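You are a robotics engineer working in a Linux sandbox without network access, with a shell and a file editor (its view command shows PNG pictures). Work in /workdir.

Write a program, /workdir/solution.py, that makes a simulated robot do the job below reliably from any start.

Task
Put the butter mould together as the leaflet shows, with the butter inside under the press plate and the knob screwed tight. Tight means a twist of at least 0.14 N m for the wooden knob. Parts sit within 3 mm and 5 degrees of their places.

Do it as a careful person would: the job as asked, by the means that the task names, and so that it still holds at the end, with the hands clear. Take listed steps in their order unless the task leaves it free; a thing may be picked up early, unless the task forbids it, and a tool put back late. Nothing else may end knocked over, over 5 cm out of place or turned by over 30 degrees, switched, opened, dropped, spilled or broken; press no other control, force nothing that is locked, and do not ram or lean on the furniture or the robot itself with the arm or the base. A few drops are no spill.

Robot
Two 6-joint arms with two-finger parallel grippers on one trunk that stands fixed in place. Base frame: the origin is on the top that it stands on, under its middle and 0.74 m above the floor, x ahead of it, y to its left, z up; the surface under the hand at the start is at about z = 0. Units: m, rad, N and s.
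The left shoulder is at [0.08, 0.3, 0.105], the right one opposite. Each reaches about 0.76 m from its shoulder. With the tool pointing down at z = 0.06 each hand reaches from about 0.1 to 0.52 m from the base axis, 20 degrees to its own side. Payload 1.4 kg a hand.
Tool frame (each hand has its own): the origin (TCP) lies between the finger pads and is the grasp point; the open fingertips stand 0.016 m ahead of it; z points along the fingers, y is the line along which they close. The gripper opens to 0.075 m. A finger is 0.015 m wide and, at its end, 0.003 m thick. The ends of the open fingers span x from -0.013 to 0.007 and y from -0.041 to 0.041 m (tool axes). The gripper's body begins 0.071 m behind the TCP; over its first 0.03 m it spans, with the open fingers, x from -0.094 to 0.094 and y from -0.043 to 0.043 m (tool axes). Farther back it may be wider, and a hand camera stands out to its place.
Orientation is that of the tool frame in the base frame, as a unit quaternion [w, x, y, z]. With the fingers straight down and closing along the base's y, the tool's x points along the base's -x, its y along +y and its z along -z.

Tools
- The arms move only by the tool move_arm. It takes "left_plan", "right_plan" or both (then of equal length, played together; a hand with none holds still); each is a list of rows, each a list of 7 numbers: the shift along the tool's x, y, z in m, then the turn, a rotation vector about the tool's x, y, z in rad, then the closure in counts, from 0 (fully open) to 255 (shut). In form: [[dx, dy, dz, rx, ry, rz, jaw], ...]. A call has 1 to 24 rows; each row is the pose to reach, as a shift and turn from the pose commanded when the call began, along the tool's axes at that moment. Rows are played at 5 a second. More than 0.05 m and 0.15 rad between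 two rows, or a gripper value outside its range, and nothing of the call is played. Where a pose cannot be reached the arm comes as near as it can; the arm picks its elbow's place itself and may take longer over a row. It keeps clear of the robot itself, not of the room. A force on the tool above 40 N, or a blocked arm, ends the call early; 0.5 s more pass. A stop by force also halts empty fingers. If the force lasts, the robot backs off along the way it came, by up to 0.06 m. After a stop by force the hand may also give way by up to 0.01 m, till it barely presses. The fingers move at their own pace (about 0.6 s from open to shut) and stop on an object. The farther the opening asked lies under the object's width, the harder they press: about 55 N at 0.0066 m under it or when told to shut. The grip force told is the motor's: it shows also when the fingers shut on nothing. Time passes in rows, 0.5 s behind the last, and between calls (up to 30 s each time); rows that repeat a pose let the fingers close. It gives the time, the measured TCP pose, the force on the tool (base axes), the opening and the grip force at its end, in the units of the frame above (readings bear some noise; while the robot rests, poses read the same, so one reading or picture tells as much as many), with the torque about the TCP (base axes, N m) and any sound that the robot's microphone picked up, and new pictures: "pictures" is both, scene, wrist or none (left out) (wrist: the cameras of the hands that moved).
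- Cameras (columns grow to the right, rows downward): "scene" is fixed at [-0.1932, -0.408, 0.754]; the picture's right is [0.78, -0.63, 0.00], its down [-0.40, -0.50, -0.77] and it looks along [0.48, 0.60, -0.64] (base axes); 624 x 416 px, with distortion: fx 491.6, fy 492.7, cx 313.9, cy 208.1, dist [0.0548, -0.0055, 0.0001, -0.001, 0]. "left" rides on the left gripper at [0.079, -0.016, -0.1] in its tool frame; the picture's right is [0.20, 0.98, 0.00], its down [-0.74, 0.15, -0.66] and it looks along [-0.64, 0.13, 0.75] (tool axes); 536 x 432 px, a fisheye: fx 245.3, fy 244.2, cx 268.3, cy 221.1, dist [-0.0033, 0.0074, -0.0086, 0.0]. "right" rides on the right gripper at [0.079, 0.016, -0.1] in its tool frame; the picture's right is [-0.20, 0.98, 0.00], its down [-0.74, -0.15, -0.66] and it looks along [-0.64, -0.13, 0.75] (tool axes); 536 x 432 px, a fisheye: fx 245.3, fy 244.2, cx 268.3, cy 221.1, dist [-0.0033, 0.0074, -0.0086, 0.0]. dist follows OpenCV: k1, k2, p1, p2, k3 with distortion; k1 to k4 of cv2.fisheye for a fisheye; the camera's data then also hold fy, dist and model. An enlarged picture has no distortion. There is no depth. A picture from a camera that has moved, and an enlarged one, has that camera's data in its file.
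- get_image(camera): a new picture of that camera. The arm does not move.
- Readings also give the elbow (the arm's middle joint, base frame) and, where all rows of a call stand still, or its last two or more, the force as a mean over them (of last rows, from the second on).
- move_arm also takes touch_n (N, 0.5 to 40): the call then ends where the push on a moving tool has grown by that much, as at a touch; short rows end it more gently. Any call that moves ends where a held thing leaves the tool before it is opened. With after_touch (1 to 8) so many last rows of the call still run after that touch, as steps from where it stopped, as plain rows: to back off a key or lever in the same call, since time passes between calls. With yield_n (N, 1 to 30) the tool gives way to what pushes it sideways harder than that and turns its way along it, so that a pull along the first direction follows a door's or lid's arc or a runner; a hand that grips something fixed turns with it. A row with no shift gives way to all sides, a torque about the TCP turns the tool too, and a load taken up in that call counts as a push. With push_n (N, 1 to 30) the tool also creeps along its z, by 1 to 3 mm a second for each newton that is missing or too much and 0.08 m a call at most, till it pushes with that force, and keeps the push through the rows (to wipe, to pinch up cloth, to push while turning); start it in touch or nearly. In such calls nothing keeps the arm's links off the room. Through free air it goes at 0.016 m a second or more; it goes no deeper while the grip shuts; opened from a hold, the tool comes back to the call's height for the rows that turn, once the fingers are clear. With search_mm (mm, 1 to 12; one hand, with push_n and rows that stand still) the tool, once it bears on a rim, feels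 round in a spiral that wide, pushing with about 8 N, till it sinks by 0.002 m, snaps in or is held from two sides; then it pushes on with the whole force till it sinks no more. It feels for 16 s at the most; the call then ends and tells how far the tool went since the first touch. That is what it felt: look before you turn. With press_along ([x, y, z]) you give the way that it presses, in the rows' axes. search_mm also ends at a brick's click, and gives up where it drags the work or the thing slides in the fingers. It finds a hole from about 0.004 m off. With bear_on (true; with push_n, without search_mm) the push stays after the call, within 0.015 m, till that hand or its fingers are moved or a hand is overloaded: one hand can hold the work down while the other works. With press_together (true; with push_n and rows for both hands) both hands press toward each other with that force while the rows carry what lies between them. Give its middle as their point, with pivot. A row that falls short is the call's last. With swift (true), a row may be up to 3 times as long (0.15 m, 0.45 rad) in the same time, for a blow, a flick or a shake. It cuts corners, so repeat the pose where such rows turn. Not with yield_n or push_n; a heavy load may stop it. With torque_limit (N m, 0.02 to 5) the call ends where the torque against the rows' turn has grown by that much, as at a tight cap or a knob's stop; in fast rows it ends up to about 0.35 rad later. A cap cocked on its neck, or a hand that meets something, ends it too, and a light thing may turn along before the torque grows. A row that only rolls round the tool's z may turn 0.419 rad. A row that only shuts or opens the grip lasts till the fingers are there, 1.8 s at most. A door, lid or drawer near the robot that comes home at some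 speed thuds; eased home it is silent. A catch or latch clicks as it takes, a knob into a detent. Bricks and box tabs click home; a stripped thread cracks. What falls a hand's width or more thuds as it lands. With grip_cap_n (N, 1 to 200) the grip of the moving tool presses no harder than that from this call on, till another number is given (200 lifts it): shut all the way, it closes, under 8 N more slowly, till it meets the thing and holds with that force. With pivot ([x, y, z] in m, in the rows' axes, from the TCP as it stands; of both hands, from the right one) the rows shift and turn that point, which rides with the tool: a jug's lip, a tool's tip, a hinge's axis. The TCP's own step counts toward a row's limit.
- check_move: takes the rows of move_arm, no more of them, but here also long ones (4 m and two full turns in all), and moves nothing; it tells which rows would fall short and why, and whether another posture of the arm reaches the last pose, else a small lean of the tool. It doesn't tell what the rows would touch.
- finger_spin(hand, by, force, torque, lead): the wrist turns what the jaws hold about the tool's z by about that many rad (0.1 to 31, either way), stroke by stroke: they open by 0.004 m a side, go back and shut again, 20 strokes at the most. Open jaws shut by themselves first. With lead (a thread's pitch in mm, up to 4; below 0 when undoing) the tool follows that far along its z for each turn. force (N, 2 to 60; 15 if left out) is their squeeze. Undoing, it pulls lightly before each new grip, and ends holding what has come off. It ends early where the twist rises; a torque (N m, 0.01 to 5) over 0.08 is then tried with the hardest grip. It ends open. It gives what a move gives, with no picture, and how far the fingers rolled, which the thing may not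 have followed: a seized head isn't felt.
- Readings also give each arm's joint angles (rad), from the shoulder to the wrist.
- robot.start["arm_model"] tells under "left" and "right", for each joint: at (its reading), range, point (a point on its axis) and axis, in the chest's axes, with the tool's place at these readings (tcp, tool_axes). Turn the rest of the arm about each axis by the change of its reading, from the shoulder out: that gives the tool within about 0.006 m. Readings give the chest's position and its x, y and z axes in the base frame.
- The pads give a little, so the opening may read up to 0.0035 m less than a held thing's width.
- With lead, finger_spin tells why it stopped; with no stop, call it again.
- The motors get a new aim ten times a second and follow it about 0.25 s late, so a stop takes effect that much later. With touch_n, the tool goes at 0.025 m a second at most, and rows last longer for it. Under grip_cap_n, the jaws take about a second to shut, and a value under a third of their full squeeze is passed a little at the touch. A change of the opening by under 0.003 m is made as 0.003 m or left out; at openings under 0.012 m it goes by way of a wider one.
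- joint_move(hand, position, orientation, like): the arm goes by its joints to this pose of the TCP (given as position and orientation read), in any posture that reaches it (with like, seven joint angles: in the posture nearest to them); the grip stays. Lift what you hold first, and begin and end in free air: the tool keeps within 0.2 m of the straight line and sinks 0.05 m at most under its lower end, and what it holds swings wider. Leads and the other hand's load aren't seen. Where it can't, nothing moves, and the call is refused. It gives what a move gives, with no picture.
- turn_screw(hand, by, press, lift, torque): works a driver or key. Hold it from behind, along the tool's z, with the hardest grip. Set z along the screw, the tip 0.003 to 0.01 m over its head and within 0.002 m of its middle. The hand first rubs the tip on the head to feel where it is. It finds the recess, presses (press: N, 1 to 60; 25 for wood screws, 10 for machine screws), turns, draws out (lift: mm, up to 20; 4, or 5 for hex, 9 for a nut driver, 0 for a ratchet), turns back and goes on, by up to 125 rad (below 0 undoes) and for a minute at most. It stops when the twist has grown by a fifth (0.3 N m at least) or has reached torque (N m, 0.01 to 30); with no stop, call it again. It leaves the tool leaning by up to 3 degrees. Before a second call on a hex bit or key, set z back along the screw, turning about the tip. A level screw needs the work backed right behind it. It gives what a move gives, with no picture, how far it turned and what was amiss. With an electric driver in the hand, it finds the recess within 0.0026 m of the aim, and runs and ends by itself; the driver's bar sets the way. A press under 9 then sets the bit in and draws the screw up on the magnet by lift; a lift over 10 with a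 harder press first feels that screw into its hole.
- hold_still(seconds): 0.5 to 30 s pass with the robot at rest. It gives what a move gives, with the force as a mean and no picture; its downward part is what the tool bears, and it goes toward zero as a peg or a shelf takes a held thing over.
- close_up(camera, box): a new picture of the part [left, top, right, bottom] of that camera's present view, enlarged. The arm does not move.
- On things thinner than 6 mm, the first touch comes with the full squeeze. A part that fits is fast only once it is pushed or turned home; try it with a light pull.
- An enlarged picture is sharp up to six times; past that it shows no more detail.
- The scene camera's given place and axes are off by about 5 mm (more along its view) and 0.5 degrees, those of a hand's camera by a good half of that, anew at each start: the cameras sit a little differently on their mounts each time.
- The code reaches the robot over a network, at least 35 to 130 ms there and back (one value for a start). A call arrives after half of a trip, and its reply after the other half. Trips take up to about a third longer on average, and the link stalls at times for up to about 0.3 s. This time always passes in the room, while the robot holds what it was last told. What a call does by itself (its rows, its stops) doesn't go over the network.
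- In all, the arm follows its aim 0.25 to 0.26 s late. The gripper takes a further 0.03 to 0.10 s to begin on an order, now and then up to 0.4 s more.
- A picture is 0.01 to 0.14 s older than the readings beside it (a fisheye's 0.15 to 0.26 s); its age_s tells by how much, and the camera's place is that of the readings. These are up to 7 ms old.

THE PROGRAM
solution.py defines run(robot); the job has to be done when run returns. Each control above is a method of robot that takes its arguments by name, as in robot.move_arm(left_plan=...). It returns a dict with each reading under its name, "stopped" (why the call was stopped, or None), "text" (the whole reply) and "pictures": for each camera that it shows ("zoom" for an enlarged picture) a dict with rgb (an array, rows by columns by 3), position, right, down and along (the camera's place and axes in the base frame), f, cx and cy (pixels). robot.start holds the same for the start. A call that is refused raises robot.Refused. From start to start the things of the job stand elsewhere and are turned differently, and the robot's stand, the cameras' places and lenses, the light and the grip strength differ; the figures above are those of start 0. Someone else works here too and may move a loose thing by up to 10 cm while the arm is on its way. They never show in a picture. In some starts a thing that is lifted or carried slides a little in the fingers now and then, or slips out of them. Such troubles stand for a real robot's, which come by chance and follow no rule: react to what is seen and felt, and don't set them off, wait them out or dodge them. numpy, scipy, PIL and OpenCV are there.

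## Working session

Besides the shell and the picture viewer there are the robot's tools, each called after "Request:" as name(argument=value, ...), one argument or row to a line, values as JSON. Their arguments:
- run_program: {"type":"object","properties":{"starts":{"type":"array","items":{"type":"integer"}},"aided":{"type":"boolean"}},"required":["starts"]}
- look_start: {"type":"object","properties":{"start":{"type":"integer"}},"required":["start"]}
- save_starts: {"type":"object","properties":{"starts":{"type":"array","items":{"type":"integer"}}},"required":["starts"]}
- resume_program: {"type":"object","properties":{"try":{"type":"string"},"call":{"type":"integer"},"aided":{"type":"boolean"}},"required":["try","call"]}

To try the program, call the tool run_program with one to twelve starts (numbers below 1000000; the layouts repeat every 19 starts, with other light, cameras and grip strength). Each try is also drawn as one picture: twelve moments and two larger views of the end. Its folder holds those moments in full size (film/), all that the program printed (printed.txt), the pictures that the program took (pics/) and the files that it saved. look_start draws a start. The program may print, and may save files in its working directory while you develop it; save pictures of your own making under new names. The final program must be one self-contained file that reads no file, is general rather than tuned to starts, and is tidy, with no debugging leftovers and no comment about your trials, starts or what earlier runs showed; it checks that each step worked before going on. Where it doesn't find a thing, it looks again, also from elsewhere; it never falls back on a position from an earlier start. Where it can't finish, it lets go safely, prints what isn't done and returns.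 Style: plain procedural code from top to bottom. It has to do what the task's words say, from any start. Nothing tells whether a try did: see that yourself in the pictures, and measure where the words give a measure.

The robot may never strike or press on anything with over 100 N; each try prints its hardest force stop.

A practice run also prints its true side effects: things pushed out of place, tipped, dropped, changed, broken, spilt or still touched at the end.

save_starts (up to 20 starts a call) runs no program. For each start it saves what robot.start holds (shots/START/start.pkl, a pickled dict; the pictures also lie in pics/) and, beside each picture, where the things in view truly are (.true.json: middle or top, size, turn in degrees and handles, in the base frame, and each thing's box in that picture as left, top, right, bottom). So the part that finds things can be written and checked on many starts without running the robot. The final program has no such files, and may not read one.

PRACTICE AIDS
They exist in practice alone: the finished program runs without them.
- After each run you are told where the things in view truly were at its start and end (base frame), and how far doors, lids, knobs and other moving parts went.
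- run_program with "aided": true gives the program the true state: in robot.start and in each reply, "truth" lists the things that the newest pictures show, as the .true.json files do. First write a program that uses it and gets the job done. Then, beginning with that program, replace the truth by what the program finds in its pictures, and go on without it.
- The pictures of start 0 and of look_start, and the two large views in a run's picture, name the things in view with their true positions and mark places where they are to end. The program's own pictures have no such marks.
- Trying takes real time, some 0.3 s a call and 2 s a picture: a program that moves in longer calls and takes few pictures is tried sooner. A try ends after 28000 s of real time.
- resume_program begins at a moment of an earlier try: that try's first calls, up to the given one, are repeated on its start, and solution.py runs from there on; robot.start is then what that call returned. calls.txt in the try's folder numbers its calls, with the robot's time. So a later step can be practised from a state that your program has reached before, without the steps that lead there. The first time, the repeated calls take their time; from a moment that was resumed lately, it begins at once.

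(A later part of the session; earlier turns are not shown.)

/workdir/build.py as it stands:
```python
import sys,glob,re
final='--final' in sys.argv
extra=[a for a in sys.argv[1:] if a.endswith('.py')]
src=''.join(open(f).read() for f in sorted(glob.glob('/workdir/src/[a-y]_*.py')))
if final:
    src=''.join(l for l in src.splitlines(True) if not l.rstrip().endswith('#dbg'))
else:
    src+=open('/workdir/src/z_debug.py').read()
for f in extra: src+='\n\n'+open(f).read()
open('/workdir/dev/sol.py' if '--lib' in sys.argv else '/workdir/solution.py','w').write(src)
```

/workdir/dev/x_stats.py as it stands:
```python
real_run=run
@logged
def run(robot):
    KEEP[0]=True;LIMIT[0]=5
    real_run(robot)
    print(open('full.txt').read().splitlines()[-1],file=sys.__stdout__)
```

```bash
cd /workdir && cat src/d_plan.py
```

```text
# ---------------------------------------------------------------- the parts and their places

# Where the parts belong, in the base's frame and in the leaflet's order.
PLACES = {
    'side': [flat(0, -0.035, 0.012, 0), flat(0, 0.035, 0.012, np.pi)],
    'end': [flat(x, 0, 0.022, np.pi / 2) for x in (-0.066, 0.066)],
    'clamp': [flat(x, 0, 0.052, np.pi / 2) for x in (-0.0854, 0.0854)],
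    'butter': [shift(z=0.022)],
    'plate': [shift(z=0.072)],
    'knob': [shift(z=0.092)],
}

# How a part is held to be put in (mm): the width between the fingers, the height of their
# tips over its foot, and how far they rise to be well clear of it.
GRIPS = {'side': (14, 42, 40), 'end': (12, 35, 37), 'clamp': (14, 27, 25), 'butter': (50, 31, 32),
         'plate': (54, 8, 37), 'knob': (32, 10, 40)}

# The blocks by which a part that has fallen over can be taken.
BLOCKS = {
    'side': [(-75, 75, -7, 7, 0, 70)],
    'end': [(-32.5, 32.5, -6, 6, 0, 60)],
    'clamp': [(-42, 42, -7, 7, 25, 40), (-55, -43, -7, 7, 0, 40), (43, 55, -7, 7, 0, 40)],
    'butter': [(-57, 57, -25, 25, 0, 50)],
    'plate': [(-59, 59, -27, 27, 0, 20)],
    'knob': [(-16, 16, -16, 16, 14, 38), (-13, 13, -13, 13, 0, 10)],
}

# A tight part goes in tilted, with the lower edge that the camera sees first.  It sways while it
# sinks, till that edge finds the gap, slides up to the gap's end and is then laid level.  Each line:
# the rows to get there, that edge's offset along the part and its height over its place (mm), the
# tilt (degrees), how far this edge and the far one sway across, and how far the part sways along (mm).
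ENTRIES = {
    'side': ((0, -4, 15, 4, 0, 0, 0), (24, -4, 5, 4, 2.5, 2.5, 0), (6, -3, -1, 4, 2.5, 2.5, 0), (6, 5, -1, 4, 1, 1, 0),
             (18, 5, -3, 0, 1, 2.5, 0), (6, 2, -6, -1, 1, 2, 0), (3, 0, -5, 0, 0, 0, 0)),
    'end': ((0, -2, 65, 8, 0, 0, 0), (24, -2, 56, 8, 2, 2, 0), (6, 2.5, 55, 8, 1, 1, 0), (24, 2.5, 54, 0, 1, 2.5, 0),
            (6, 1.5, 47, 0, 1, 2.5, 0)),
    'clamp': ((0, 4, 36, 7, 0, 0, 0), (5, 4, 16, 7, 0, 0, 0), (5, -2, 16, 7, 0, 0, 0), (6, -2, 15, 0, 0, 0, 0),
              (3, 0, 9, 0, 0, 0, 0), (18, 0, 3, 0, 2, 2, 0), (12, 0, 1, 0, 3.5, 3.5, 0), (6, 0, -4, 0, 2, 3.5, 0),
              (3, 0, -4, 0, 0, 0, 0)),
    'butter': ((0, 0, 66, 0, 0, 0, 0), (12, 0, 52, 0, 1, 1, 0)),
    'plate': ((0, -3, 15, 4, 0, 0, 0), (24, -3, 5, 4, 2.5, 2.5, 0), (6, 4, 4, 4, 1, 1, 0), (24, 3.5, 1, 0, 1, 3, 0),
              (3, 0, 0, 0, 0, 0, 0)),
    'knob': ((0, 0, 16, 0, 0, 0, 0), (12, 0, 9.5, 0, 1, 1, 1), (12, 0, 7, 0, 2.5, 2.5, 2.5), (3, 0, 4, 0, 0, 0, 0)),
}

# In mm over its place: a part meets its guides at the first height, and has found its way in once it lies lower
# than the second.  It is then lowered to the third and let go, and has to be seen lower than the fourth.
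HEIGHTS = {'side': (10, 4, -5, 3.5), 'end': (60, 55.5, -5, 3.5), 'clamp': (27, 3.2, -4, 3.2), 'butter': (60, 58, 34, 10),
           'plate': (10, 6, 0, 5.5), 'knob': (12, 10.2, 4, 15)}


def turns_of(world, kind):
    """The poses, in the base's frame, in which a part fills one of the places that are left."""
    angles = np.arange(0, 2 * np.pi, {'side': 2, 'knob': 0.125}.get(kind, 1) * np.pi)
    return (np.array(world.places[kind])[:, None] @ turn(2, angles)).reshape(-1, 4, 4)


def righted(thing, T):
    """Of the poses in which a thing looks the same as at T, the most upright one."""
    if thing.kind == 'knob':
        return T @ turn(2, np.arctan2(T[2, 1], T[2, 0]))
    corners = thing.shape['corners']
    same = [S for S in about(thing.shape['middle'], QUARTER_TURNS)
            if np.linalg.norm(moved(S, corners)[:, None] - corners, axis=-1).min(1).max() < MM]
    return max(T @ same, key=lambda T: T[2, 2])


def levelled(thing, T, floor):
    """The pose T set flat on a floor of this height."""
    tilt = np.cross(T[:3, :3] @ T[2, :3].round(), (0, 0, 1))
    T = about(moved(T, thing.shape['middle']), from_step(np.r_[0, 0, 0, tilt])) @ T
    return shift(z=floor - moved(T, thing.shape['corners'])[:, 2].min()) @ T


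def look_alikes(thing, T):
    """The pose T, and others in which the thing has nearly the same outline."""
    turns = {'side': [turn(axis, np.pi) for axis in range(3)], 'end': [turn(1, np.pi / 2)], 'knob': [turn(0, np.pi)]}
    return [T] + [T @ about(thing.shape['middle'], S) for S in turns.get(thing.kind, [])]


def entry(part, hand):
    """The part's poses, row by row, on its way into its place (which is the origin)."""
    keys = np.array(ENTRIES[part.kind], float)
    rows = np.arange(keys[:, 0].sum() + 1)
    along, height, tilt = (np.interp(rows, np.cumsum(keys[:, 0]), values) for values in keys.T[1:4])
    sways = np.repeat(keys[:, 4:], np.maximum(keys[:, 0], 1).astype(int), 0).T * MM
    first, far, lengthwise = sways * np.sin((rows + [[0], [0], [1.5]]) * np.pi / 3)
    near = np.sign(hand[0, 0] + 1e-9)
    edge = near * part.shape['corners'][:, 0].max()
    return (flat(edge + near * along * MM + lengthwise, first, height * MM, (first - far) / (2 * edge))
            @ turn(1, near * tilt * DEG) @ shift(-edge))


def leaning(part, angles):
    """Turns of a part that tip it sideways in the mouth of its guides."""
    return about((0, 0, HEIGHTS[part.kind][0] * MM), turn(0, np.asarray(angles)))


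def within_reach(world, arm, place, poses):
    """Poses of the held part against its place, each leaning by as little as the arm's reach allows."""
    angles = np.linspace(-0.2, 0.2, 81)
    leant = leaning(arm.holds, angles)[:, None] @ poses
    room = slack(arm, world.mould.pose @ place @ leant @ inv(arm.grip))
    return leant[np.argmin(abs(angles)[:, None] + 100 * np.maximum(0, 0.025 - room), 0), range(leant.shape[1])]


# ---------------------------------------------------------------- ways through free air

CARRY = 0.105  # hand and load travel this high, over everything on the table
FOOT = joined_boxes([(-45, 45, -45, 45, 0, 150)], 'black')
WRIST = [box_corners((-94, -8, -36, 36, -230, -71)), box_corners((-10, 96, -30, 30, -140, -88))]


def skin(pieces, spacing):
    """Points all over the surfaces of some convex pieces."""
    shares = np.array([(a, b, 24 - a - b) for a in range(25) for b in range(25 - a)]) / 24
    points = np.vstack([(shares @ piece[ConvexHull(piece).simplices]).reshape(-1, 3) for piece in pieces])
    return np.vstack([points[np.unique((points / spacing).round(), axis=0, return_index=True)[1]], *pieces])


FINGER = skin(hand_shape(0)['pieces'][:1], 0.006)
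PALM = skin(hand_shape(0)['pieces'][2:] + WRIST, 0.016)


def hand_points(opening):
    finger = FINGER + (0, opening / 2, 0)
    return np.vstack([finger, finger * (1, -1, 1), PALM])


def whole_hand(opening):
    return with_planes({'pieces': hand_shape(opening)['pieces'] + WRIST})


def standing(world, *but):
    """Shapes and poses of the things whose places are known."""
    return [(t.shape, t.pose) for t in world.things if not t.lost and not any(t is b for b in but)]


def obstacles(world, *but):
    """Shapes and poses of what stands on the table, the robot's own feet included."""
    return standing(world, *but) + [(FOOT, shift(x, y)) for x, y in [(0, 0), *(arm.points[0, :2] for arm in world.arms)]]


def clearance(poses, points, things, table=0.0):
    """The least gap, up to 0.03, that points riding at these poses leave to the things and the table."""
    points = moved(np.array(poses), points).reshape(-1, 3)
    gap = points[:, 2].min() - table
    for shape, T in things:
        corners = moved(T, shape['corners'])
        near = points[((points > corners.min(0) - 0.03) & (points < corners.max(0) + 0.03)).all(1)]
        if len(near):
            gap = min(gap, gap_to(shape, moved(inv(T), near)).min())
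    return min(gap, 0.03)


def straight(A, B, count):
    """Poses from A on to B's position."""
    return flat(*(np.linspace(0, 1, count) * (B - A)[:3, 3:]), 0) @ A


def lifted(arm, T, rise, points=None):
    """The pose T raised, or raised till the points are that high; the tool leans and draws back where it must."""
    out = T[:3, 3] - arm.points[0]
    heading = turn(2, np.arctan2(out[1], out[0]))
    lean, back = (a.ravel() for a in np.meshgrid(np.arange(-0.6, 0.8, 0.04), np.arange(0, 0.16, 0.01)))
    poses = about(T[:3, 3], heading @ turn(1, -lean) @ heading.T) @ T
    if points is not None:
        rise = np.maximum(0, rise - (poses[:, 2, :3] @ points.T + poses[:, 2, 3:]).min(1))
        back = back - max(0, 0.2 - np.hypot(*out[:2]))
    poses[:, :3, 3] -= back[:, None] * heading[:3, 0]
    poses[:, 2, 3] += rise
    room = slack(arm, poses)
    return poses[np.argmin(abs(lean) + 6 * back + 100 * np.maximum(0, 0.04 - room))]


def between(arm, A, B, step):
    """Poses after A up to B, with the joints turning evenly by at most step."""
    a, b = backward(arm, A), backward(arm, B)
    if np.isnan(b - a).any():
        raise Trouble('the way is out of reach')
    return forward(arm, np.linspace(a, b, int(np.abs(b - a).max() / step) + 2)[1:])


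def route(arm, A, B, points, height=CARRY):
    """Poses from A to B by way of the carrying height."""
    first, last = (lifted(arm, T, height, points) for T in (A, B))
    stops = [A, first, *(lifted(arm, T, height, points) for T in between(arm, first, last, 0.5)[:-1]), last, B]
    return np.vstack([between(arm, a, b, 0.07) for a, b in zip(stops, stops[1:])])


def station(arm, bearing, radius, height, roll=0.0, lean=0.0):
    """A hand pose round the arm's foot; a positive bearing is toward the arm's own side."""
    return (flat(*arm.points[0, :2], 0, arm.side * bearing) @ shift(radius, 0, height)
            @ turn(1, -lean) @ turn(2, arm.side * roll) @ DOWN)


REST = (0.9, 0.2, 0.155)


# ---------------------------------------------------------------- choosing arm and grasp
# A grasp holds the hand's pose in the part's frame, its pose before it goes in, and the width that it closes on.
# Its skew turns it against a part that leans awkwardly; the closing fingers then straighten that part.

TIP = 0.016


def pitched(tips, width, clear, pitches):
    """Grasps with the fingertips at a pose whose z points away from the part."""
    poses = tips @ flat(0, 0, 0.007 * abs(np.sin(pitches)), 0) @ turn(1, pitches) @ DOWN @ shift(z=-TIP)
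    return [SimpleNamespace(pose=T, hover=shift(*clear * tips[:3, 2]) @ T, width=width, skew=np.eye(4)) for T in poses]


def usual_grasps(part):
    """The ways to hold a part for putting it in."""
    width, height, clear = np.array(GRIPS[part.kind]) * MM
    return [grasp for spin in np.arange(0, 2 * np.pi, np.pi / 8 if part.kind == 'knob' else np.pi)
            for grasp in pitched(flat(0, 0, height, spin), width, clear, np.arange(-0.7, 0.71, 0.1))]


def all_grasps(part):
    """The ways to hold a part from any of its sides."""
    grasps = []
    for block, R in itertools.product(BLOCKS[part.kind], QUARTER_TURNS):
        spans = np.reshape(block, (3, 2)) * MM
        length, width, height = abs(np.ptp(spans, axis=1) @ R[:3, :3])
        depth = min(0.022, height - 0.0025)
        for along in {0, min(0, 0.015 - length / 2) * 0.8, max(0, length / 2 - 0.015) * 0.8} if width < OPEN else ():
            tips = shift(*spans.mean(1)) @ R @ shift(along, 0, height / 2 - depth)
            grasps += pitched(tips, width, depth + 0.02, np.arange(-0.9, 0.91, 0.15))
    return [grasp for grasp in grasps if gap_to(part.shape, moved(grasp.pose, hand_points(grasp.width))).min() > -MM]


def effort(world, parts, grasps, most_lean=1.0):
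    """How awkward it is for each arm, with each grasp, at each of a part's poses; infinite where it can't."""
    parts = np.reshape(parts, (-1, 4, 4))
    poses, hovers = (np.array(each)[:, None] for each in zip(*((g.pose, g.hover) for g in grasps)))
    lean = np.arccos(np.clip(-poses[:, 0, :3, 2] @ parts[:, 2, :3].T, -1, 1))
    costs = np.full((2, *lean.shape), np.inf)
    g, k = np.nonzero(lean < most_lean)
    for arm, cost in zip(world.arms, costs):
        hands = parts[k] @ poses[g, 0]
        room = np.minimum(slack(arm, hands), slack(arm, parts[k] @ hovers[g, 0]))
        awkward = lean[g, k] + 0.03 / np.maximum(room, 0.03) + (60 * crowding(arm, hands)) ** 2
        cost[g, k] = np.where(room > 0.03, awkward, np.inf)
    return costs


def cheapest(costs, fine):
    """The index of the least finite cost that passes a test, or None."""
    for index in zip(*np.unravel_index(np.argsort(costs, axis=None)[:400], costs.shape)):
        if np.isfinite(costs[index]) and fine(*index):
            return index
    return None


def sweep(T, grasp):
    """The hand's poses on its way to a part at T."""
    return T @ straight(grasp.hover, grasp.pose, 5)


def picks(world, part, grasps, skews):
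    """Those grasps that can take the part where it lies, each with its skew and opening, and their costs for each arm."""
    grasps = [SimpleNamespace(**vars(g) | {'skew': g.pose @ turn(0, angle) @ inv(g.pose)}) for g in grasps for angle in skews]
    costs = effort(world, part.pose, [SimpleNamespace(pose=g.skew @ g.pose, hover=g.skew @ g.hover) for g in grasps])[..., 0]
    things = obstacles(world, part) + [(part.shape, part.pose)]
    for g in np.nonzero(np.isfinite(costs).any(0))[0]:
        grasp = grasps[g]
        for room in (0.02, 0.008):
            grasp.opening = min(OPEN, grasp.width + room)
            gap = clearance(sweep(part.pose @ grasp.skew, grasp), hand_points(grasp.opening), things, -0.003)
            if gap > 0.001:
                break
        costs[:, g] += 0.001 / gap + 0.008 / room + RANDOM.uniform(0, 0.3 * world.troubles) if gap > 0.001 else np.inf
    usable = np.isfinite(costs).any(0)
    return list(itertools.compress(grasps, usable)), costs[:, usable]


def puts(world, part, grasps):
    """What it costs each arm to put the part in with each grasp at each of its places; it leans only if it must."""
    places = world.mould.pose @ turns_of(world, part.kind)
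    ways = [entry(part, grasp.pose)[[-1, 0]] @ grasp.pose for grasp in grasps + usual_grasps(part)[:30]]
    for lean in (0, 0.07, 0.14):
        costs = np.minimum(*(effort(world, places, [SimpleNamespace(pose=low @ last, hover=high @ shift(z=0.005) @ first)
                                                    for last, first in ways])
                             for low, high in leaning(part, np.outer((lean, -lean), (0.6, 1)))))
        if np.isfinite(costs).any():
            return 2 * costs[:, :len(grasps)]
    raise Trouble(f'neither hand reaches the place of the {part.kind}')


def free_spots(world, part, lying=np.eye(4)):
    """Poses on the bare table for a part that lies in a certain way, and what it costs to go on from each."""
    hull = ConvexHull(world.extent).equations
    x, y, yaw = RANDOM.uniform((0.14, -0.45, 0), (0.48, 0.55, 2 * np.pi), (4000, 3)).T
    spots = flat(x, y, 0, yaw)[(np.c_[x, y] @ hull[:, :2].T + hull[:, 2]).max(1) < 0] @ lying
    taken = np.ones((400, 800), np.uint8)
    for shape, T in obstacles(world, part):
        cv2.fillConvexPoly(taken, cv2.convexHull((moved(T, shape['corners'])[:, 1::-1] * 500 + (400, 0)).astype(np.int32)), 0)
    gaps = cv2.distanceTransform(taken, cv2.DIST_L2, 3) / 500
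    cells = (moved(spots, part.shape['point'][::8])[..., :2] * 500 + (0, 400)).astype(int)
    gap = gaps[cells[..., 0], cells[..., 1]].min(1)
    roomy = np.nonzero(gap > 0.012)[0][:500]
    spots, grasps = spots[roomy], usual_grasps(part)[:45]
    onward = (effort(world, spots, grasps) + puts(world, part, grasps).min(2, keepdims=True)).min((0, 1))
    return spots, np.minimum(onward, 10 + 10 * abs(spots[:, 1, 3])) + 0.02 / gap[roomy]


def has_room(world, part, T, grasp, opening):
    """Whether the hand can leave a part at T."""
    return clearance(sweep(T, grasp), hand_points(min(OPEN, opening)), obstacles(world, part), -0.002) > 0


def plan_meeting(world, part, grasps, to_pick):
    """The arm and grasp to take a fallen part with, the other hand's grasp, and the pose in the air where they meet."""
    seconds = [grasp for grasp in all_grasps(part) if grasp.pose[2, 2] < -0.72 and (grasp.hover - grasp.pose)[2, 3] > 0.01]
    meetings = np.tile(np.eye(4), (1500, 1, 1))
    meetings[:, :3, :3] = Rotation.random(1500, RANDOM).as_matrix()
    meetings[:, :3, 3] = RANDOM.uniform((0.24, -0.04, 0.18), (0.38, 0.04, 0.25), (1500, 3))
    meetings = meetings @ shift(*-part.shape['middle'])
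    giving, taking = (effort(world, meetings, each, 1.35) ** 2 for each in (grasps, seconds))
    where, costs = np.zeros((2, len(grasps), len(seconds)), int), np.zeros((2, len(grasps), len(seconds)))
    for a, g in np.ndindex(2, len(grasps)):
        both = giving[a, g] + taking[1 - a]
        where[a, g], costs[a, g] = both.argmin(1), both.min(1) + 2 * to_pick[a, g]

    def apart(a, g, s):
        T = meetings[where[a, g, s]]
        seconds[s].opening = min(OPEN, seconds[s].width + 0.02)
        pairs = [(world.arms[a], grasps[g], seconds[s]), (world.arms[1 - a], seconds[s], grasps[g])]
        if any(clearance(sweep(T, own), hand_points(own.opening), [(whole_hand(other.opening), T @ other.pose)]) < 0.008
               for _, own, other in pairs):
            return False
        return all(clearance(route(arm, T @ own.hover, station(arm, *REST), PALM), hand_points(own.opening),
                             [(whole_hand(other.opening), T @ other.pose), (part.shape, T)]) > 0.008
                   for arm, own, other in pairs)

    index = cheapest(costs, apart)
    if index is None:
        return None
    a, g, s = index
    return SimpleNamespace(arm=world.arms[a], grasp=grasps[g], place=None, second=seconds[s], meeting=meetings[where[index]])


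def plan_move(world, part, skews):
    """How to bring a part straight to one of its places, or else upright to a spot from where that can be done."""
    places = turns_of(world, part.kind)
    grasps, to_pick = picks(world, part, usual_grasps(part), skews)
    if grasps:
        goals = world.mould.pose @ shift(z=max(HEIGHTS[part.kind][2], 0) * MM + 0.004) @ places
        index = cheapest(to_pick[..., None] + puts(world, part, grasps),
                         lambda _, g, k: has_room(world, part, goals[k], grasps[g], grasps[g].width + 0.004))
        if index:
            return SimpleNamespace(arm=world.arms[index[0]], grasp=grasps[index[1]], place=places[index[2]], second=None)
    if not grasps or part.pose[2, 2] < 0.9:
        grasps, to_pick = picks(world, part, all_grasps(part), skews)
    if not grasps:
        return None
    spots, onward = free_spots(world, part)
    costs = to_pick[..., None] + effort(world, spots, grasps) + onward
    costs[:, [clearance([grasp.pose], hand_points(grasp.opening), []) < 0.002 for grasp in grasps]] = np.inf
    index = cheapest(costs, lambda _, g, k: has_room(world, part, spots[k], grasps[g], grasps[g].opening))
    if index:
        return SimpleNamespace(arm=world.arms[index[0]], grasp=grasps[index[1]], place=None, second=None)
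    return plan_meeting(world, part, grasps, to_pick)
```

```bash
cd /workdir && cat src/f_survey.py
```

```text
# ---------------------------------------------------------------- the first look round

AREA = (0.07, 0.66, -0.62, 0.72)
HOME = (0.0, 0.34, 0.11)
ERROR_SPREAD = np.r_[np.array([0.8, 0.5, 0.5, 3, 2.5, 2.5]) * DEG, [3 * MM] * 6, [0.35 * DEG] * 3]

# Where each hand stands to look round: bearing, radius, height, roll and lean.
STATIONS = ((0.1, 0.38, 0.16, 0.0, 0.2), (0.3, 0.35, 0.155, 1.2, 0.08), (0.8, 0.38, 0.165, 0.0, 0.2),
            (0.9, 0.21, 0.15, 0.0, 0.0), (0.0, 0.2, 0.15, 0.0, 0.0), (-0.9, 0.22, 0.15, 0.0, 0.0),
            (-0.75, 0.34, 0.15, 0.9, 0.05), (-0.1, 0.35, 0.15, -1.4, 0.06))


def make_thing(kind, T=None, on=None):
    """A thing on the table; floor is the height of what it lies flat on, None where that isn't known."""
    return SimpleNamespace(kind=kind, shape=SHAPES[kind], pose=shift(0.3) if T is None else T, lost=T is None, on=on,
                           floor=0.01 if on else 0.004 * (kind == 'butter'), checked=False)


def upright_rests(thing):
    """The poses, but for its place, in which a thing may stand at first."""
    return flat(0, 0, thing.floor, np.arange(0, 0.1 if thing.kind == 'knob' else np.pi, 7.5 * DEG))


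def look_round(world, stations, thing=None):
    """Views from some stations, given as (arm, hand pose); with an enlarged picture of a thing, if one is given."""
    views = []
    for arm, T in stations:
        rest(world, partner(world, arm))
        follow(world, arm, way_to(arm, T))
        views.append(close_view(world, arm, thing) if thing else look(world, arm))
    return views


def finger_tips(width):
    return np.array([(0.0059, side * (width / 2 + 0.0015), 0.0144) for side in (-1, 1)])


def find_finger_tips(arm, views):
    """Pixels of the open fingers' tips, dark against the brightest that the views show behind them."""
    bright = np.max([view['pictures'][0]['rgb'].max(2) for view in views], 0).astype(np.float32)
    tips = []
    for u, v in project(views[0]['pictures'][0], moved(inv(arm.mount), finger_tips(OPEN))).round().astype(int):
        patch = cv2.resize(bright[v - 22:v + 26, u - 24:u + 24], None, fx=4, fy=4, interpolation=cv2.INTER_CUBIC)
        dark = patch < (np.percentile(patch, 3) + np.median(patch[:100])) / 2
        labels = cv2.connectedComponents(dark.astype(np.uint8))[1]
        rows, columns = np.nonzero(labels == np.bincount(labels[-1][labels[-1] > 0], minlength=2).argmax())
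        tips.append((np.array([columns[rows < rows.min() + 8].mean(), rows.min()]) + 0.5) / 4 + (u - 24.5, v - 22.5))
    return np.array(tips)


def sighting(view, thing, found):
    """What a fit tells of the camera's pose against a thing, and how much that weighs."""
    seen = inv(view['camera']) @ found['pose']
    R, lever = seen[:3, :3].T, inv(seen)[:3, 3]
    carry = np.block([[R, np.cross(lever, R.T).T], [np.zeros((3, 3)), R]])
    doubt = 4 * inv(found['information'] + np.diag(spread(100, 100) ** -2)) + carry * spread(0.5, 0.15) ** 2 @ carry.T
    return SimpleNamespace(arm=view['arm'], joints=view['joints'], thing=thing, back=inv(seen),
                           weight=inv(np.linalg.cholesky(doubt)))


def adjust(arm, errors):
    """Gives an arm its errors: joint offsets, the hand's shift at the home pose, the camera's step off its mount."""
    home = backward(arm, station(arm, *HOME))
    arm.offsets, arm.mount = errors[:6], arm.given_mount @ from_step(errors[9:])
    arm.shift = errors[6:9] + (forward(arm, home) - forward(arm, home + arm.offsets))[:3, 3]


def calibrate(world, views, sightings):
    """Settles the arms' errors and the sighted things' places together."""
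    things = [t for t in world.things if any(s.thing is t for s in sightings)]
    places = np.array([t.pose for t in things]).reshape(-1, 4, 4)

    def misfits(x, tolerance):
        for thing, T in zip(things, places @ flat(x[30::3], x[31::3], 0, x[32::3])):
            thing.pose = T
        parts = [x[30:] / 0.1]
        for arm, errors in zip(world.arms, x[:30].reshape(2, 15)):
            adjust(arm, errors)
            tips = project(arm.lens, moved(inv(arm.mount), finger_tips(OPEN)))
            parts += [errors / ERROR_SPREAD, np.arcsinh(2 * (tips - arm.tips)).ravel()]
            own = [s for s in sightings if s.arm is arm]
            if own:
                cameras = hand_at(arm, np.array([s.joints for s in own])) @ arm.mount
                off = [s.back for s in own] @ inv(cameras) @ [s.thing.pose for s in own]
                steps = np.c_[off[:, :3, 3], Rotation.from_matrix(off[:, :3, :3]).as_rotvec()]
                miss = np.einsum('nij,nj->ni', [s.weight for s in own], steps)
                size = (miss ** 2).sum(1, keepdims=True) / tolerance ** 2 + 1e-9
                parts.append((miss * np.sqrt(np.log1p(size) / size)).ravel())
        return np.concatenate(parts)

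    x = np.zeros(30 + 3 * len(things))
    for tolerance in (30, 10, 3):
        x = least_squares(misfits, x, args=(tolerance,), x_scale=0.01, max_nfev=15).x
    misfits(x, tolerance)
    for view in views:
        posed(view)


def first_sightings(world, views, thing):
    """Finds a thing in each view on its own, as the arms are not calibrated yet, and keeps what agrees."""
    hits = []
    for view in views:
        y = view['camera'][1, 3]
        area = (AREA[0], 0.58, max(AREA[2], y - 0.36), min(AREA[3], y + 0.36))
        for score, T in find([view], thing.shape, upright_rests(thing), area, standing(world), 1, spread(4, 2.5)):
            if score > 0.3:
                found = fit(view, thing.shape, T, spread(10, 3.5))
                if found['match'] > 0.5:
                    hits.append((score * found['match'], view, found))
    if not hits:
        return []
    places = np.array([found['pose'][:2, 3] for _, _, found in hits])
    agree = np.linalg.norm(places[:, None] - places, axis=-1) < 0.05
    scores = np.array([hit[0] for hit in hits])
    best = (agree @ scores + scores).argmax()
    yaw = yaw_of(hits[best][2]['pose'])
    thing.pose, thing.lost = flat(*places[agree[best]].mean(0), thing.floor, yaw), False
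    sightings = []
    for _, view, found in itertools.compress(hits, agree[best]):
        if np.cos(yaw_of(found['pose']) - yaw) < 0:
            found = fit(view, thing.shape, found['pose'] @ turn(2, np.pi), spread(10, 3.5), widely=False)
        if found['match'] > 0.5:
            sightings.append(sighting(view, thing, found))
    return sightings


def all_sightings(world, views, thing, T):
    """Fits a thing near T in every view that shows it well."""
    fits = [(view, fit(view, thing.shape, T, spread(4, 1.2), standing(world, thing))) for view in views]
    return [sighting(view, thing, found) for view, found in fits if found['match'] > 0.5 and found['count'] > 25]


def survey(world):
    """Looks round with both hands, calibrates the arms and finds the things."""
    views = []
    for arm in world.arms:
        own = look_round(world, [(arm, station(arm, *where)) for where in STATIONS])
        rest(world, arm)
        arm.lens, arm.table, arm.tips = own[0]['pictures'][0], table_tint(own), find_finger_tips(arm, own)
        views += own
    kinds = ['base', 'sides', 'ends', 'butter', 'knob', 'plate']
    world.things = [make_thing(kind) for kind in kinds]
    calibrate(world, views, [s for thing in world.things for s in first_sightings(world, views, thing)])
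    world.things = [make_thing(kind) for kind in kinds + ['clamp', 'clamp']]
    sightings = []
    for thing in world.things:
        jitter = spread((4, 4, 0), (0, 0, 3))
        for score, T in find(views, thing.shape, upright_rests(thing), AREA, standing(world), 2, jitter):
            own = all_sightings(world, views, thing, T) if score > 0.2 and thing.lost else []
            if own:
                thing.pose, thing.lost = T, False
                sightings += own
    calibrate(world, views, sightings)
    pickle.dump([bare(v) for v in views], open('survey.pkl', 'wb')) if KEEP[0] else 0  #dbg


def take_stock(world):
    """Notes the mould, the boards in their holders, the butter's dish, and how far the free table surely reaches."""
    world.mould = world.things[0]
    world.extent = [t.pose[:2, 3] for t in world.things] + [arm.points[0, :2] for arm in world.arms]
    for thing in list(world.things):
        if thing.kind in ('sides', 'ends'):
            board = thing.kind[:-1]
            thing.kind, thing.shape = board + ' holder', SHAPES[board + ' holder']
            world.things += [make_thing(board) if thing.lost else make_thing(board, thing.pose @ slot, thing)
                             for slot in IN_HOLDER]
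        if thing.kind == 'butter' and not thing.lost:
            world.things.append(make_thing('dish', shift(z=-thing.floor) @ thing.pose))


# ---------------------------------------------------------------- keeping track of things

def lose(thing):
    thing.lost = True
    return Trouble(f'the {thing.kind} is not where it was')


def relocate(world, thing, T):
    """Gives a thing a new pose; what stands on it goes along."""
    for other in world.things:
        if other.on is thing:
            relocate(world, other, T @ inv(thing.pose) @ other.pose)
    for arm in world.arms:
        if arm.holds is thing:
            arm.grip = inv(hand_pose(arm)) @ T
    thing.pose = T


SEEN = 0.2  # a thing that is there has at least this share of its edges borne out


def fit_resting(world, view, thing, T):
    """Fits a thing that lies about at T."""
    upward = abs(T[2, :3]) > 0.7
    if thing.floor is None:
        return fit(view, thing.shape, T, spread(np.where(upward, 0.3, 3), 2), standing(world, thing))
    doubt = spread(np.where(upward, 1.5, 3), np.where(upward, 1.3, 0.5))
    return fit(view, thing.shape, levelled(thing, T, thing.floor), doubt, standing(world, thing))


def refit(world, view, thing):
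    """Corrects a thing's pose from a view; tells whether it is still there."""
    found = fit_resting(world, view, thing, thing.pose)
    if thing is not world.mould:  #dbg
        print('  refit', thing.kind, '%.2f %.2f' % (found['match'], weakest(found)), found['count'], mmdeg(inv(thing.pose) @ found['pose']))  #dbg
        keep('refit', view, thing.kind, thing.pose, thing.floor, standing(world, thing), world.robot.truth)  #dbg
        snap(view, [(thing.shape, found['pose'])], 'refit_' + thing.kind[:5])  #dbg
    else:  #dbg
        print(' mould %.2f %.2f' % (found['match'], weakest(found)), end='')  #dbg
    if found['match'] > SEEN:
        relocate(world, thing, found['pose'])
    return found['match'] > SEEN


def check_ends(world, view, thing):
    """Corrects the pose of a thing that has been pushed along itself, so that most of its edges still fit."""
    whole = dict(view, pictures=view['pictures'][:1])
    along = thing.pose[:3, 0] * (1, 1, 0)
    fits = [fit_resting(world, whole, thing, shift(*step * along) @ thing.pose) for step in (0, -0.02, 0.02, -0.04, 0.04)]
    best = np.argmax([weakest(found) + 0.1 * (k == 0) for k, found in enumerate(fits)])
    if best:
        print('NUDGED', thing.kind, ['%.2f' % weakest(f) for f in fits])  #dbg
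        relocate(world, thing, fits[best]['pose'])


def turned_otherwise(world, view, part):
    """Tells a part's pose from those that look nearly alike; true if it was mistaken."""
    poses = [T for T in look_alikes(part, part.pose) if not part.on or T[2, 2] > 0.9] or [part.pose]
    fits = [fit_resting(world, view, part, T) for T in poses]
    T = fits[np.argmax([evidence(found) + 4 * (k == 0) for k, found in enumerate(fits)])]['pose']
    print('  alike', ['%.0f' % evidence(f) for f in fits])  #dbg
    if part.kind == 'side':
        own, other = (fit(view, SHAPES['grooves'], P, spread(0.05, 0.02), standing(world, part), widely=False)['match']
                      for P in (T, T @ turn(2, np.pi)))
        print('  grooves %.2f %.2f' % (own, other))  #dbg
        T = T @ turn(2, np.pi * (other > max(own, 0.33)))
    mistaken = np.linalg.norm(to_step(inv(part.pose) @ T)[3:]) > 1
    if mistaken:
        relocate(world, part, righted(part, T))
    part.checked = True
    return mistaken


def fit_in_all(world, views, thing, T):
    """Fits a thing near T to several views together; gives the pose and how well they bear it out."""
    others = standing(world, thing)
    for doubt in (spread(5, 4), spread(2.5, 1.5)):
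        fits = [found for view in views if (found := fit(view, thing.shape, T, doubt, others))['count'] > 20]
        weights = [found['match'] ** 4 * inv(4 * inv(found['information'] + np.diag(doubt ** -2)) + np.diag(spread(1, 0.3) ** 2))
                   for found in fits]
        if not fits:
            return SimpleNamespace(pose=T, match=0.0, score=0.0, evidence=0.0)
        pull = sum(weight @ to_step(inv(T) @ found['pose']) for weight, found in zip(weights, fits))
        T = T @ from_step(np.linalg.solve(sum(weights) + 1e-3 * np.eye(6), pull))
    match = sum(found['match'] * found['count'] for found in fits) / (40 + sum(found['count'] for found in fits))
    sunk = max(0, -0.003 - clearance([T], thing.shape['point'][::3], others))
    score = (match + weakest(*fits)) / 2 - 20 * sunk
    return SimpleNamespace(pose=T, match=match, score=score, evidence=sum(map(evidence, fits)))


def any_rests(thing):
    """Poses, but for its place, in which a fallen thing may lie: flat on the table, or aslant on something."""
    count = 3000
    aslant = RANDOM.random(count) < 0.6
    poses = flat(0, 0, 0, RANDOM.uniform(0, 2 * np.pi, count)) @ turn(0, aslant * RANDOM.normal(0, 0.4, count))
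    poses = poses @ turn(2, RANDOM.uniform(0, 2 * np.pi, count)) @ RANDOM.choice(QUARTER_TURNS, count)
    poses = poses @ shift(*-thing.shape['middle'])
    floors = aslant * RANDOM.choice([0, 0, 0, 0.012, 0.024, 0.04, 0.06, 0.08], count)
    poses[:, 2, 3] += floors - moved(poses, thing.shape['corners'])[..., 2].min(1)
    return poses


def search(world, views, thing, area):
    """The pose of a thing that the views bear out best."""
    if thing is world.mould:
        rests, jitter = turn(2, np.arange(0, 2 * np.pi, 7.5 * DEG)), spread((4, 4, 0), (0, 0, 3))
    else:
        rests, jitter = any_rests(thing), spread(5, 6)
    others = standing(world, thing)
    same_colour = [(shape, T) for shape, T in others if shape['colour'][0] == thing.shape['colour'][0]]
    poses = [T for masks in (others, same_colour) for _, T in find(views, thing.shape, rests, area, masks, 12, jitter)[:5]]
    if thing.kind in PLACES and not world.mould.lost:
        poses += [world.mould.pose @ place for place in world.places[thing.kind]]
    fits = [fit_in_all(world, views, thing, T) for T in poses + [thing.pose]]
    print('  search', ['%.2f' % f.score for f in fits])  #dbg
    steps = [way * step for step in np.arange(0.02, 0.45 * np.ptp(thing.shape['corners'][:, 0]), 0.02) for way in (1, -1)]
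    fits += [fit_in_all(world, views, thing, found.pose @ shift(step))
             for found in sorted(fits, key=lambda found: -found.match)[:3] for step in steps]
    best = max(fits, key=lambda found: found.score)
    size = np.linalg.norm(thing.shape['corners'] - thing.shape['middle'], axis=1).max()
    for reach in np.linspace(0.025, 0.004, 16 if best.score > 0.45 else 40):
        step = from_step(RANDOM.normal(size=6) * np.repeat([0.003, reach / size], 3))
        tried = RANDOM.choice(look_alikes(thing, best.pose)) @ about(thing.shape['middle'], step)
        best = max(best, fit_in_all(world, views, thing, tried), key=lambda found: found.score)
    alikes = [fit_in_all(world, views, thing, T) for T in look_alikes(thing, best.pose)]
    ALL[:] = fits + alikes  #dbg
    best = max([found for found in alikes if found.score > best.score - 0.1] or [best], key=lambda found: found.evidence)
    print('SEEK', thing.kind, len(views), '%.2f (%.2f)' % (best.score, best.match), best.pose[:3, 3] * 1e3, best.pose[2, :3], true_near(world, thing, best.pose))  #dbg
    keep_seek(world, views, thing, area, best.pose)  #dbg
    return best


def stations_near(world, thing):
    """Three stations with a near and clear view of a thing's place, each with the hand rolled another way."""
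    points = moved(thing.pose, thing.shape['middle']) + box_corners((-20, 20, -20, 20, 0, 10))
    hand, stations = hand_shape(OPEN), []
    for roll in (-1.3, 0, 1.3):
        options = []
        for arm, bearing, radius in itertools.product(world.arms, np.arange(-1, 1.2, 0.1), np.arange(0.2, 0.385, 0.03)):
            T = station(arm, bearing, radius, 0.15, roll, max(0, 3 * (radius - 0.3)))
            seen = moved(inv(T @ arm.mount), points)
            clear = in_picture(arm.lens, project(arm.lens, seen), 40) & ~hidden_by(hand, moved(inv(T), points), arm.mount[:3, 3])
            if slack(arm, T) > 0.03:
                options.append(((clear / np.linalg.norm(seen, axis=1)).sum() * RANDOM.uniform(0.8, 1), arm, T))
        stations.append(max(options, key=lambda option: option[0])[1:])
    return sorted(stations, key=lambda pair: pair[0].hand)


def search_near(world, thing, radius):
    """Looks for a thing within a radius of the place that it is thought to have."""
    x, y = thing.pose[:2, 3]
    views = look_round(world, stations_near(world, thing), thing if radius < 0.1 else None)
    return search(world, views, thing, (x - radius, x + radius, y - radius, y + radius))


def note_holder(world, thing):
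    """Ties a board that is found standing in a slot to its holder again."""
    middle = thing.shape['middle']
    for holder, slot, angle in itertools.product(world.things, IN_HOLDER, (0, np.pi)):
        T = holder.pose @ slot @ turn(2, angle)
        off = inv(T) @ thing.pose
        if holder.kind == thing.kind + ' holder' and off[1, 1] > 0.95 and abs(moved(off, middle) - middle).max() < 0.005:
            thing.pose, thing.on, thing.floor = T, holder, slot[2, 3]


def seek(world, thing):
    """Finds a lost thing: first near its last place, then all over the table; each find gets a closer look."""
    for attempt in range(3):
        if attempt:
            turned_by = (attempt - 1) * np.array([0.25, -0.03, 0, -0.4, 0])
            stations = [(arm, station(arm, *(where + turned_by))) for arm in world.arms for where in STATIONS]
            thing.pose = search(world, look_round(world, stations), thing, AREA).pose
        else:
            thing.pose = search_near(world, thing, 0.2).pose
        found = search_near(world, thing, 0.06)
        T = found.pose
        if found.score > 0.38:
            lies_flat = abs(T[2, :3]).max() > 0.995 and moved(T, thing.shape['corners'])[:, 2].min() < 0.004
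            thing.floor, thing.on, thing.lost, thing.checked = 0.0 if lies_flat else None, None, False, False
            T = levelled(thing, T, 0) if lies_flat else T
            thing.pose = T if thing is world.mould else righted(thing, T)
            note_holder(world, thing)
            return
    raise Trouble(f'the {thing.kind} is nowhere to be seen')
```

```bash
cd /workdir && python3 build.py dev/x_stats.py && df -h /workdir | tail -1 && du -sh runs
```

```text
/dev/vda        252G   46G   36G  57% /
44G	runs
```

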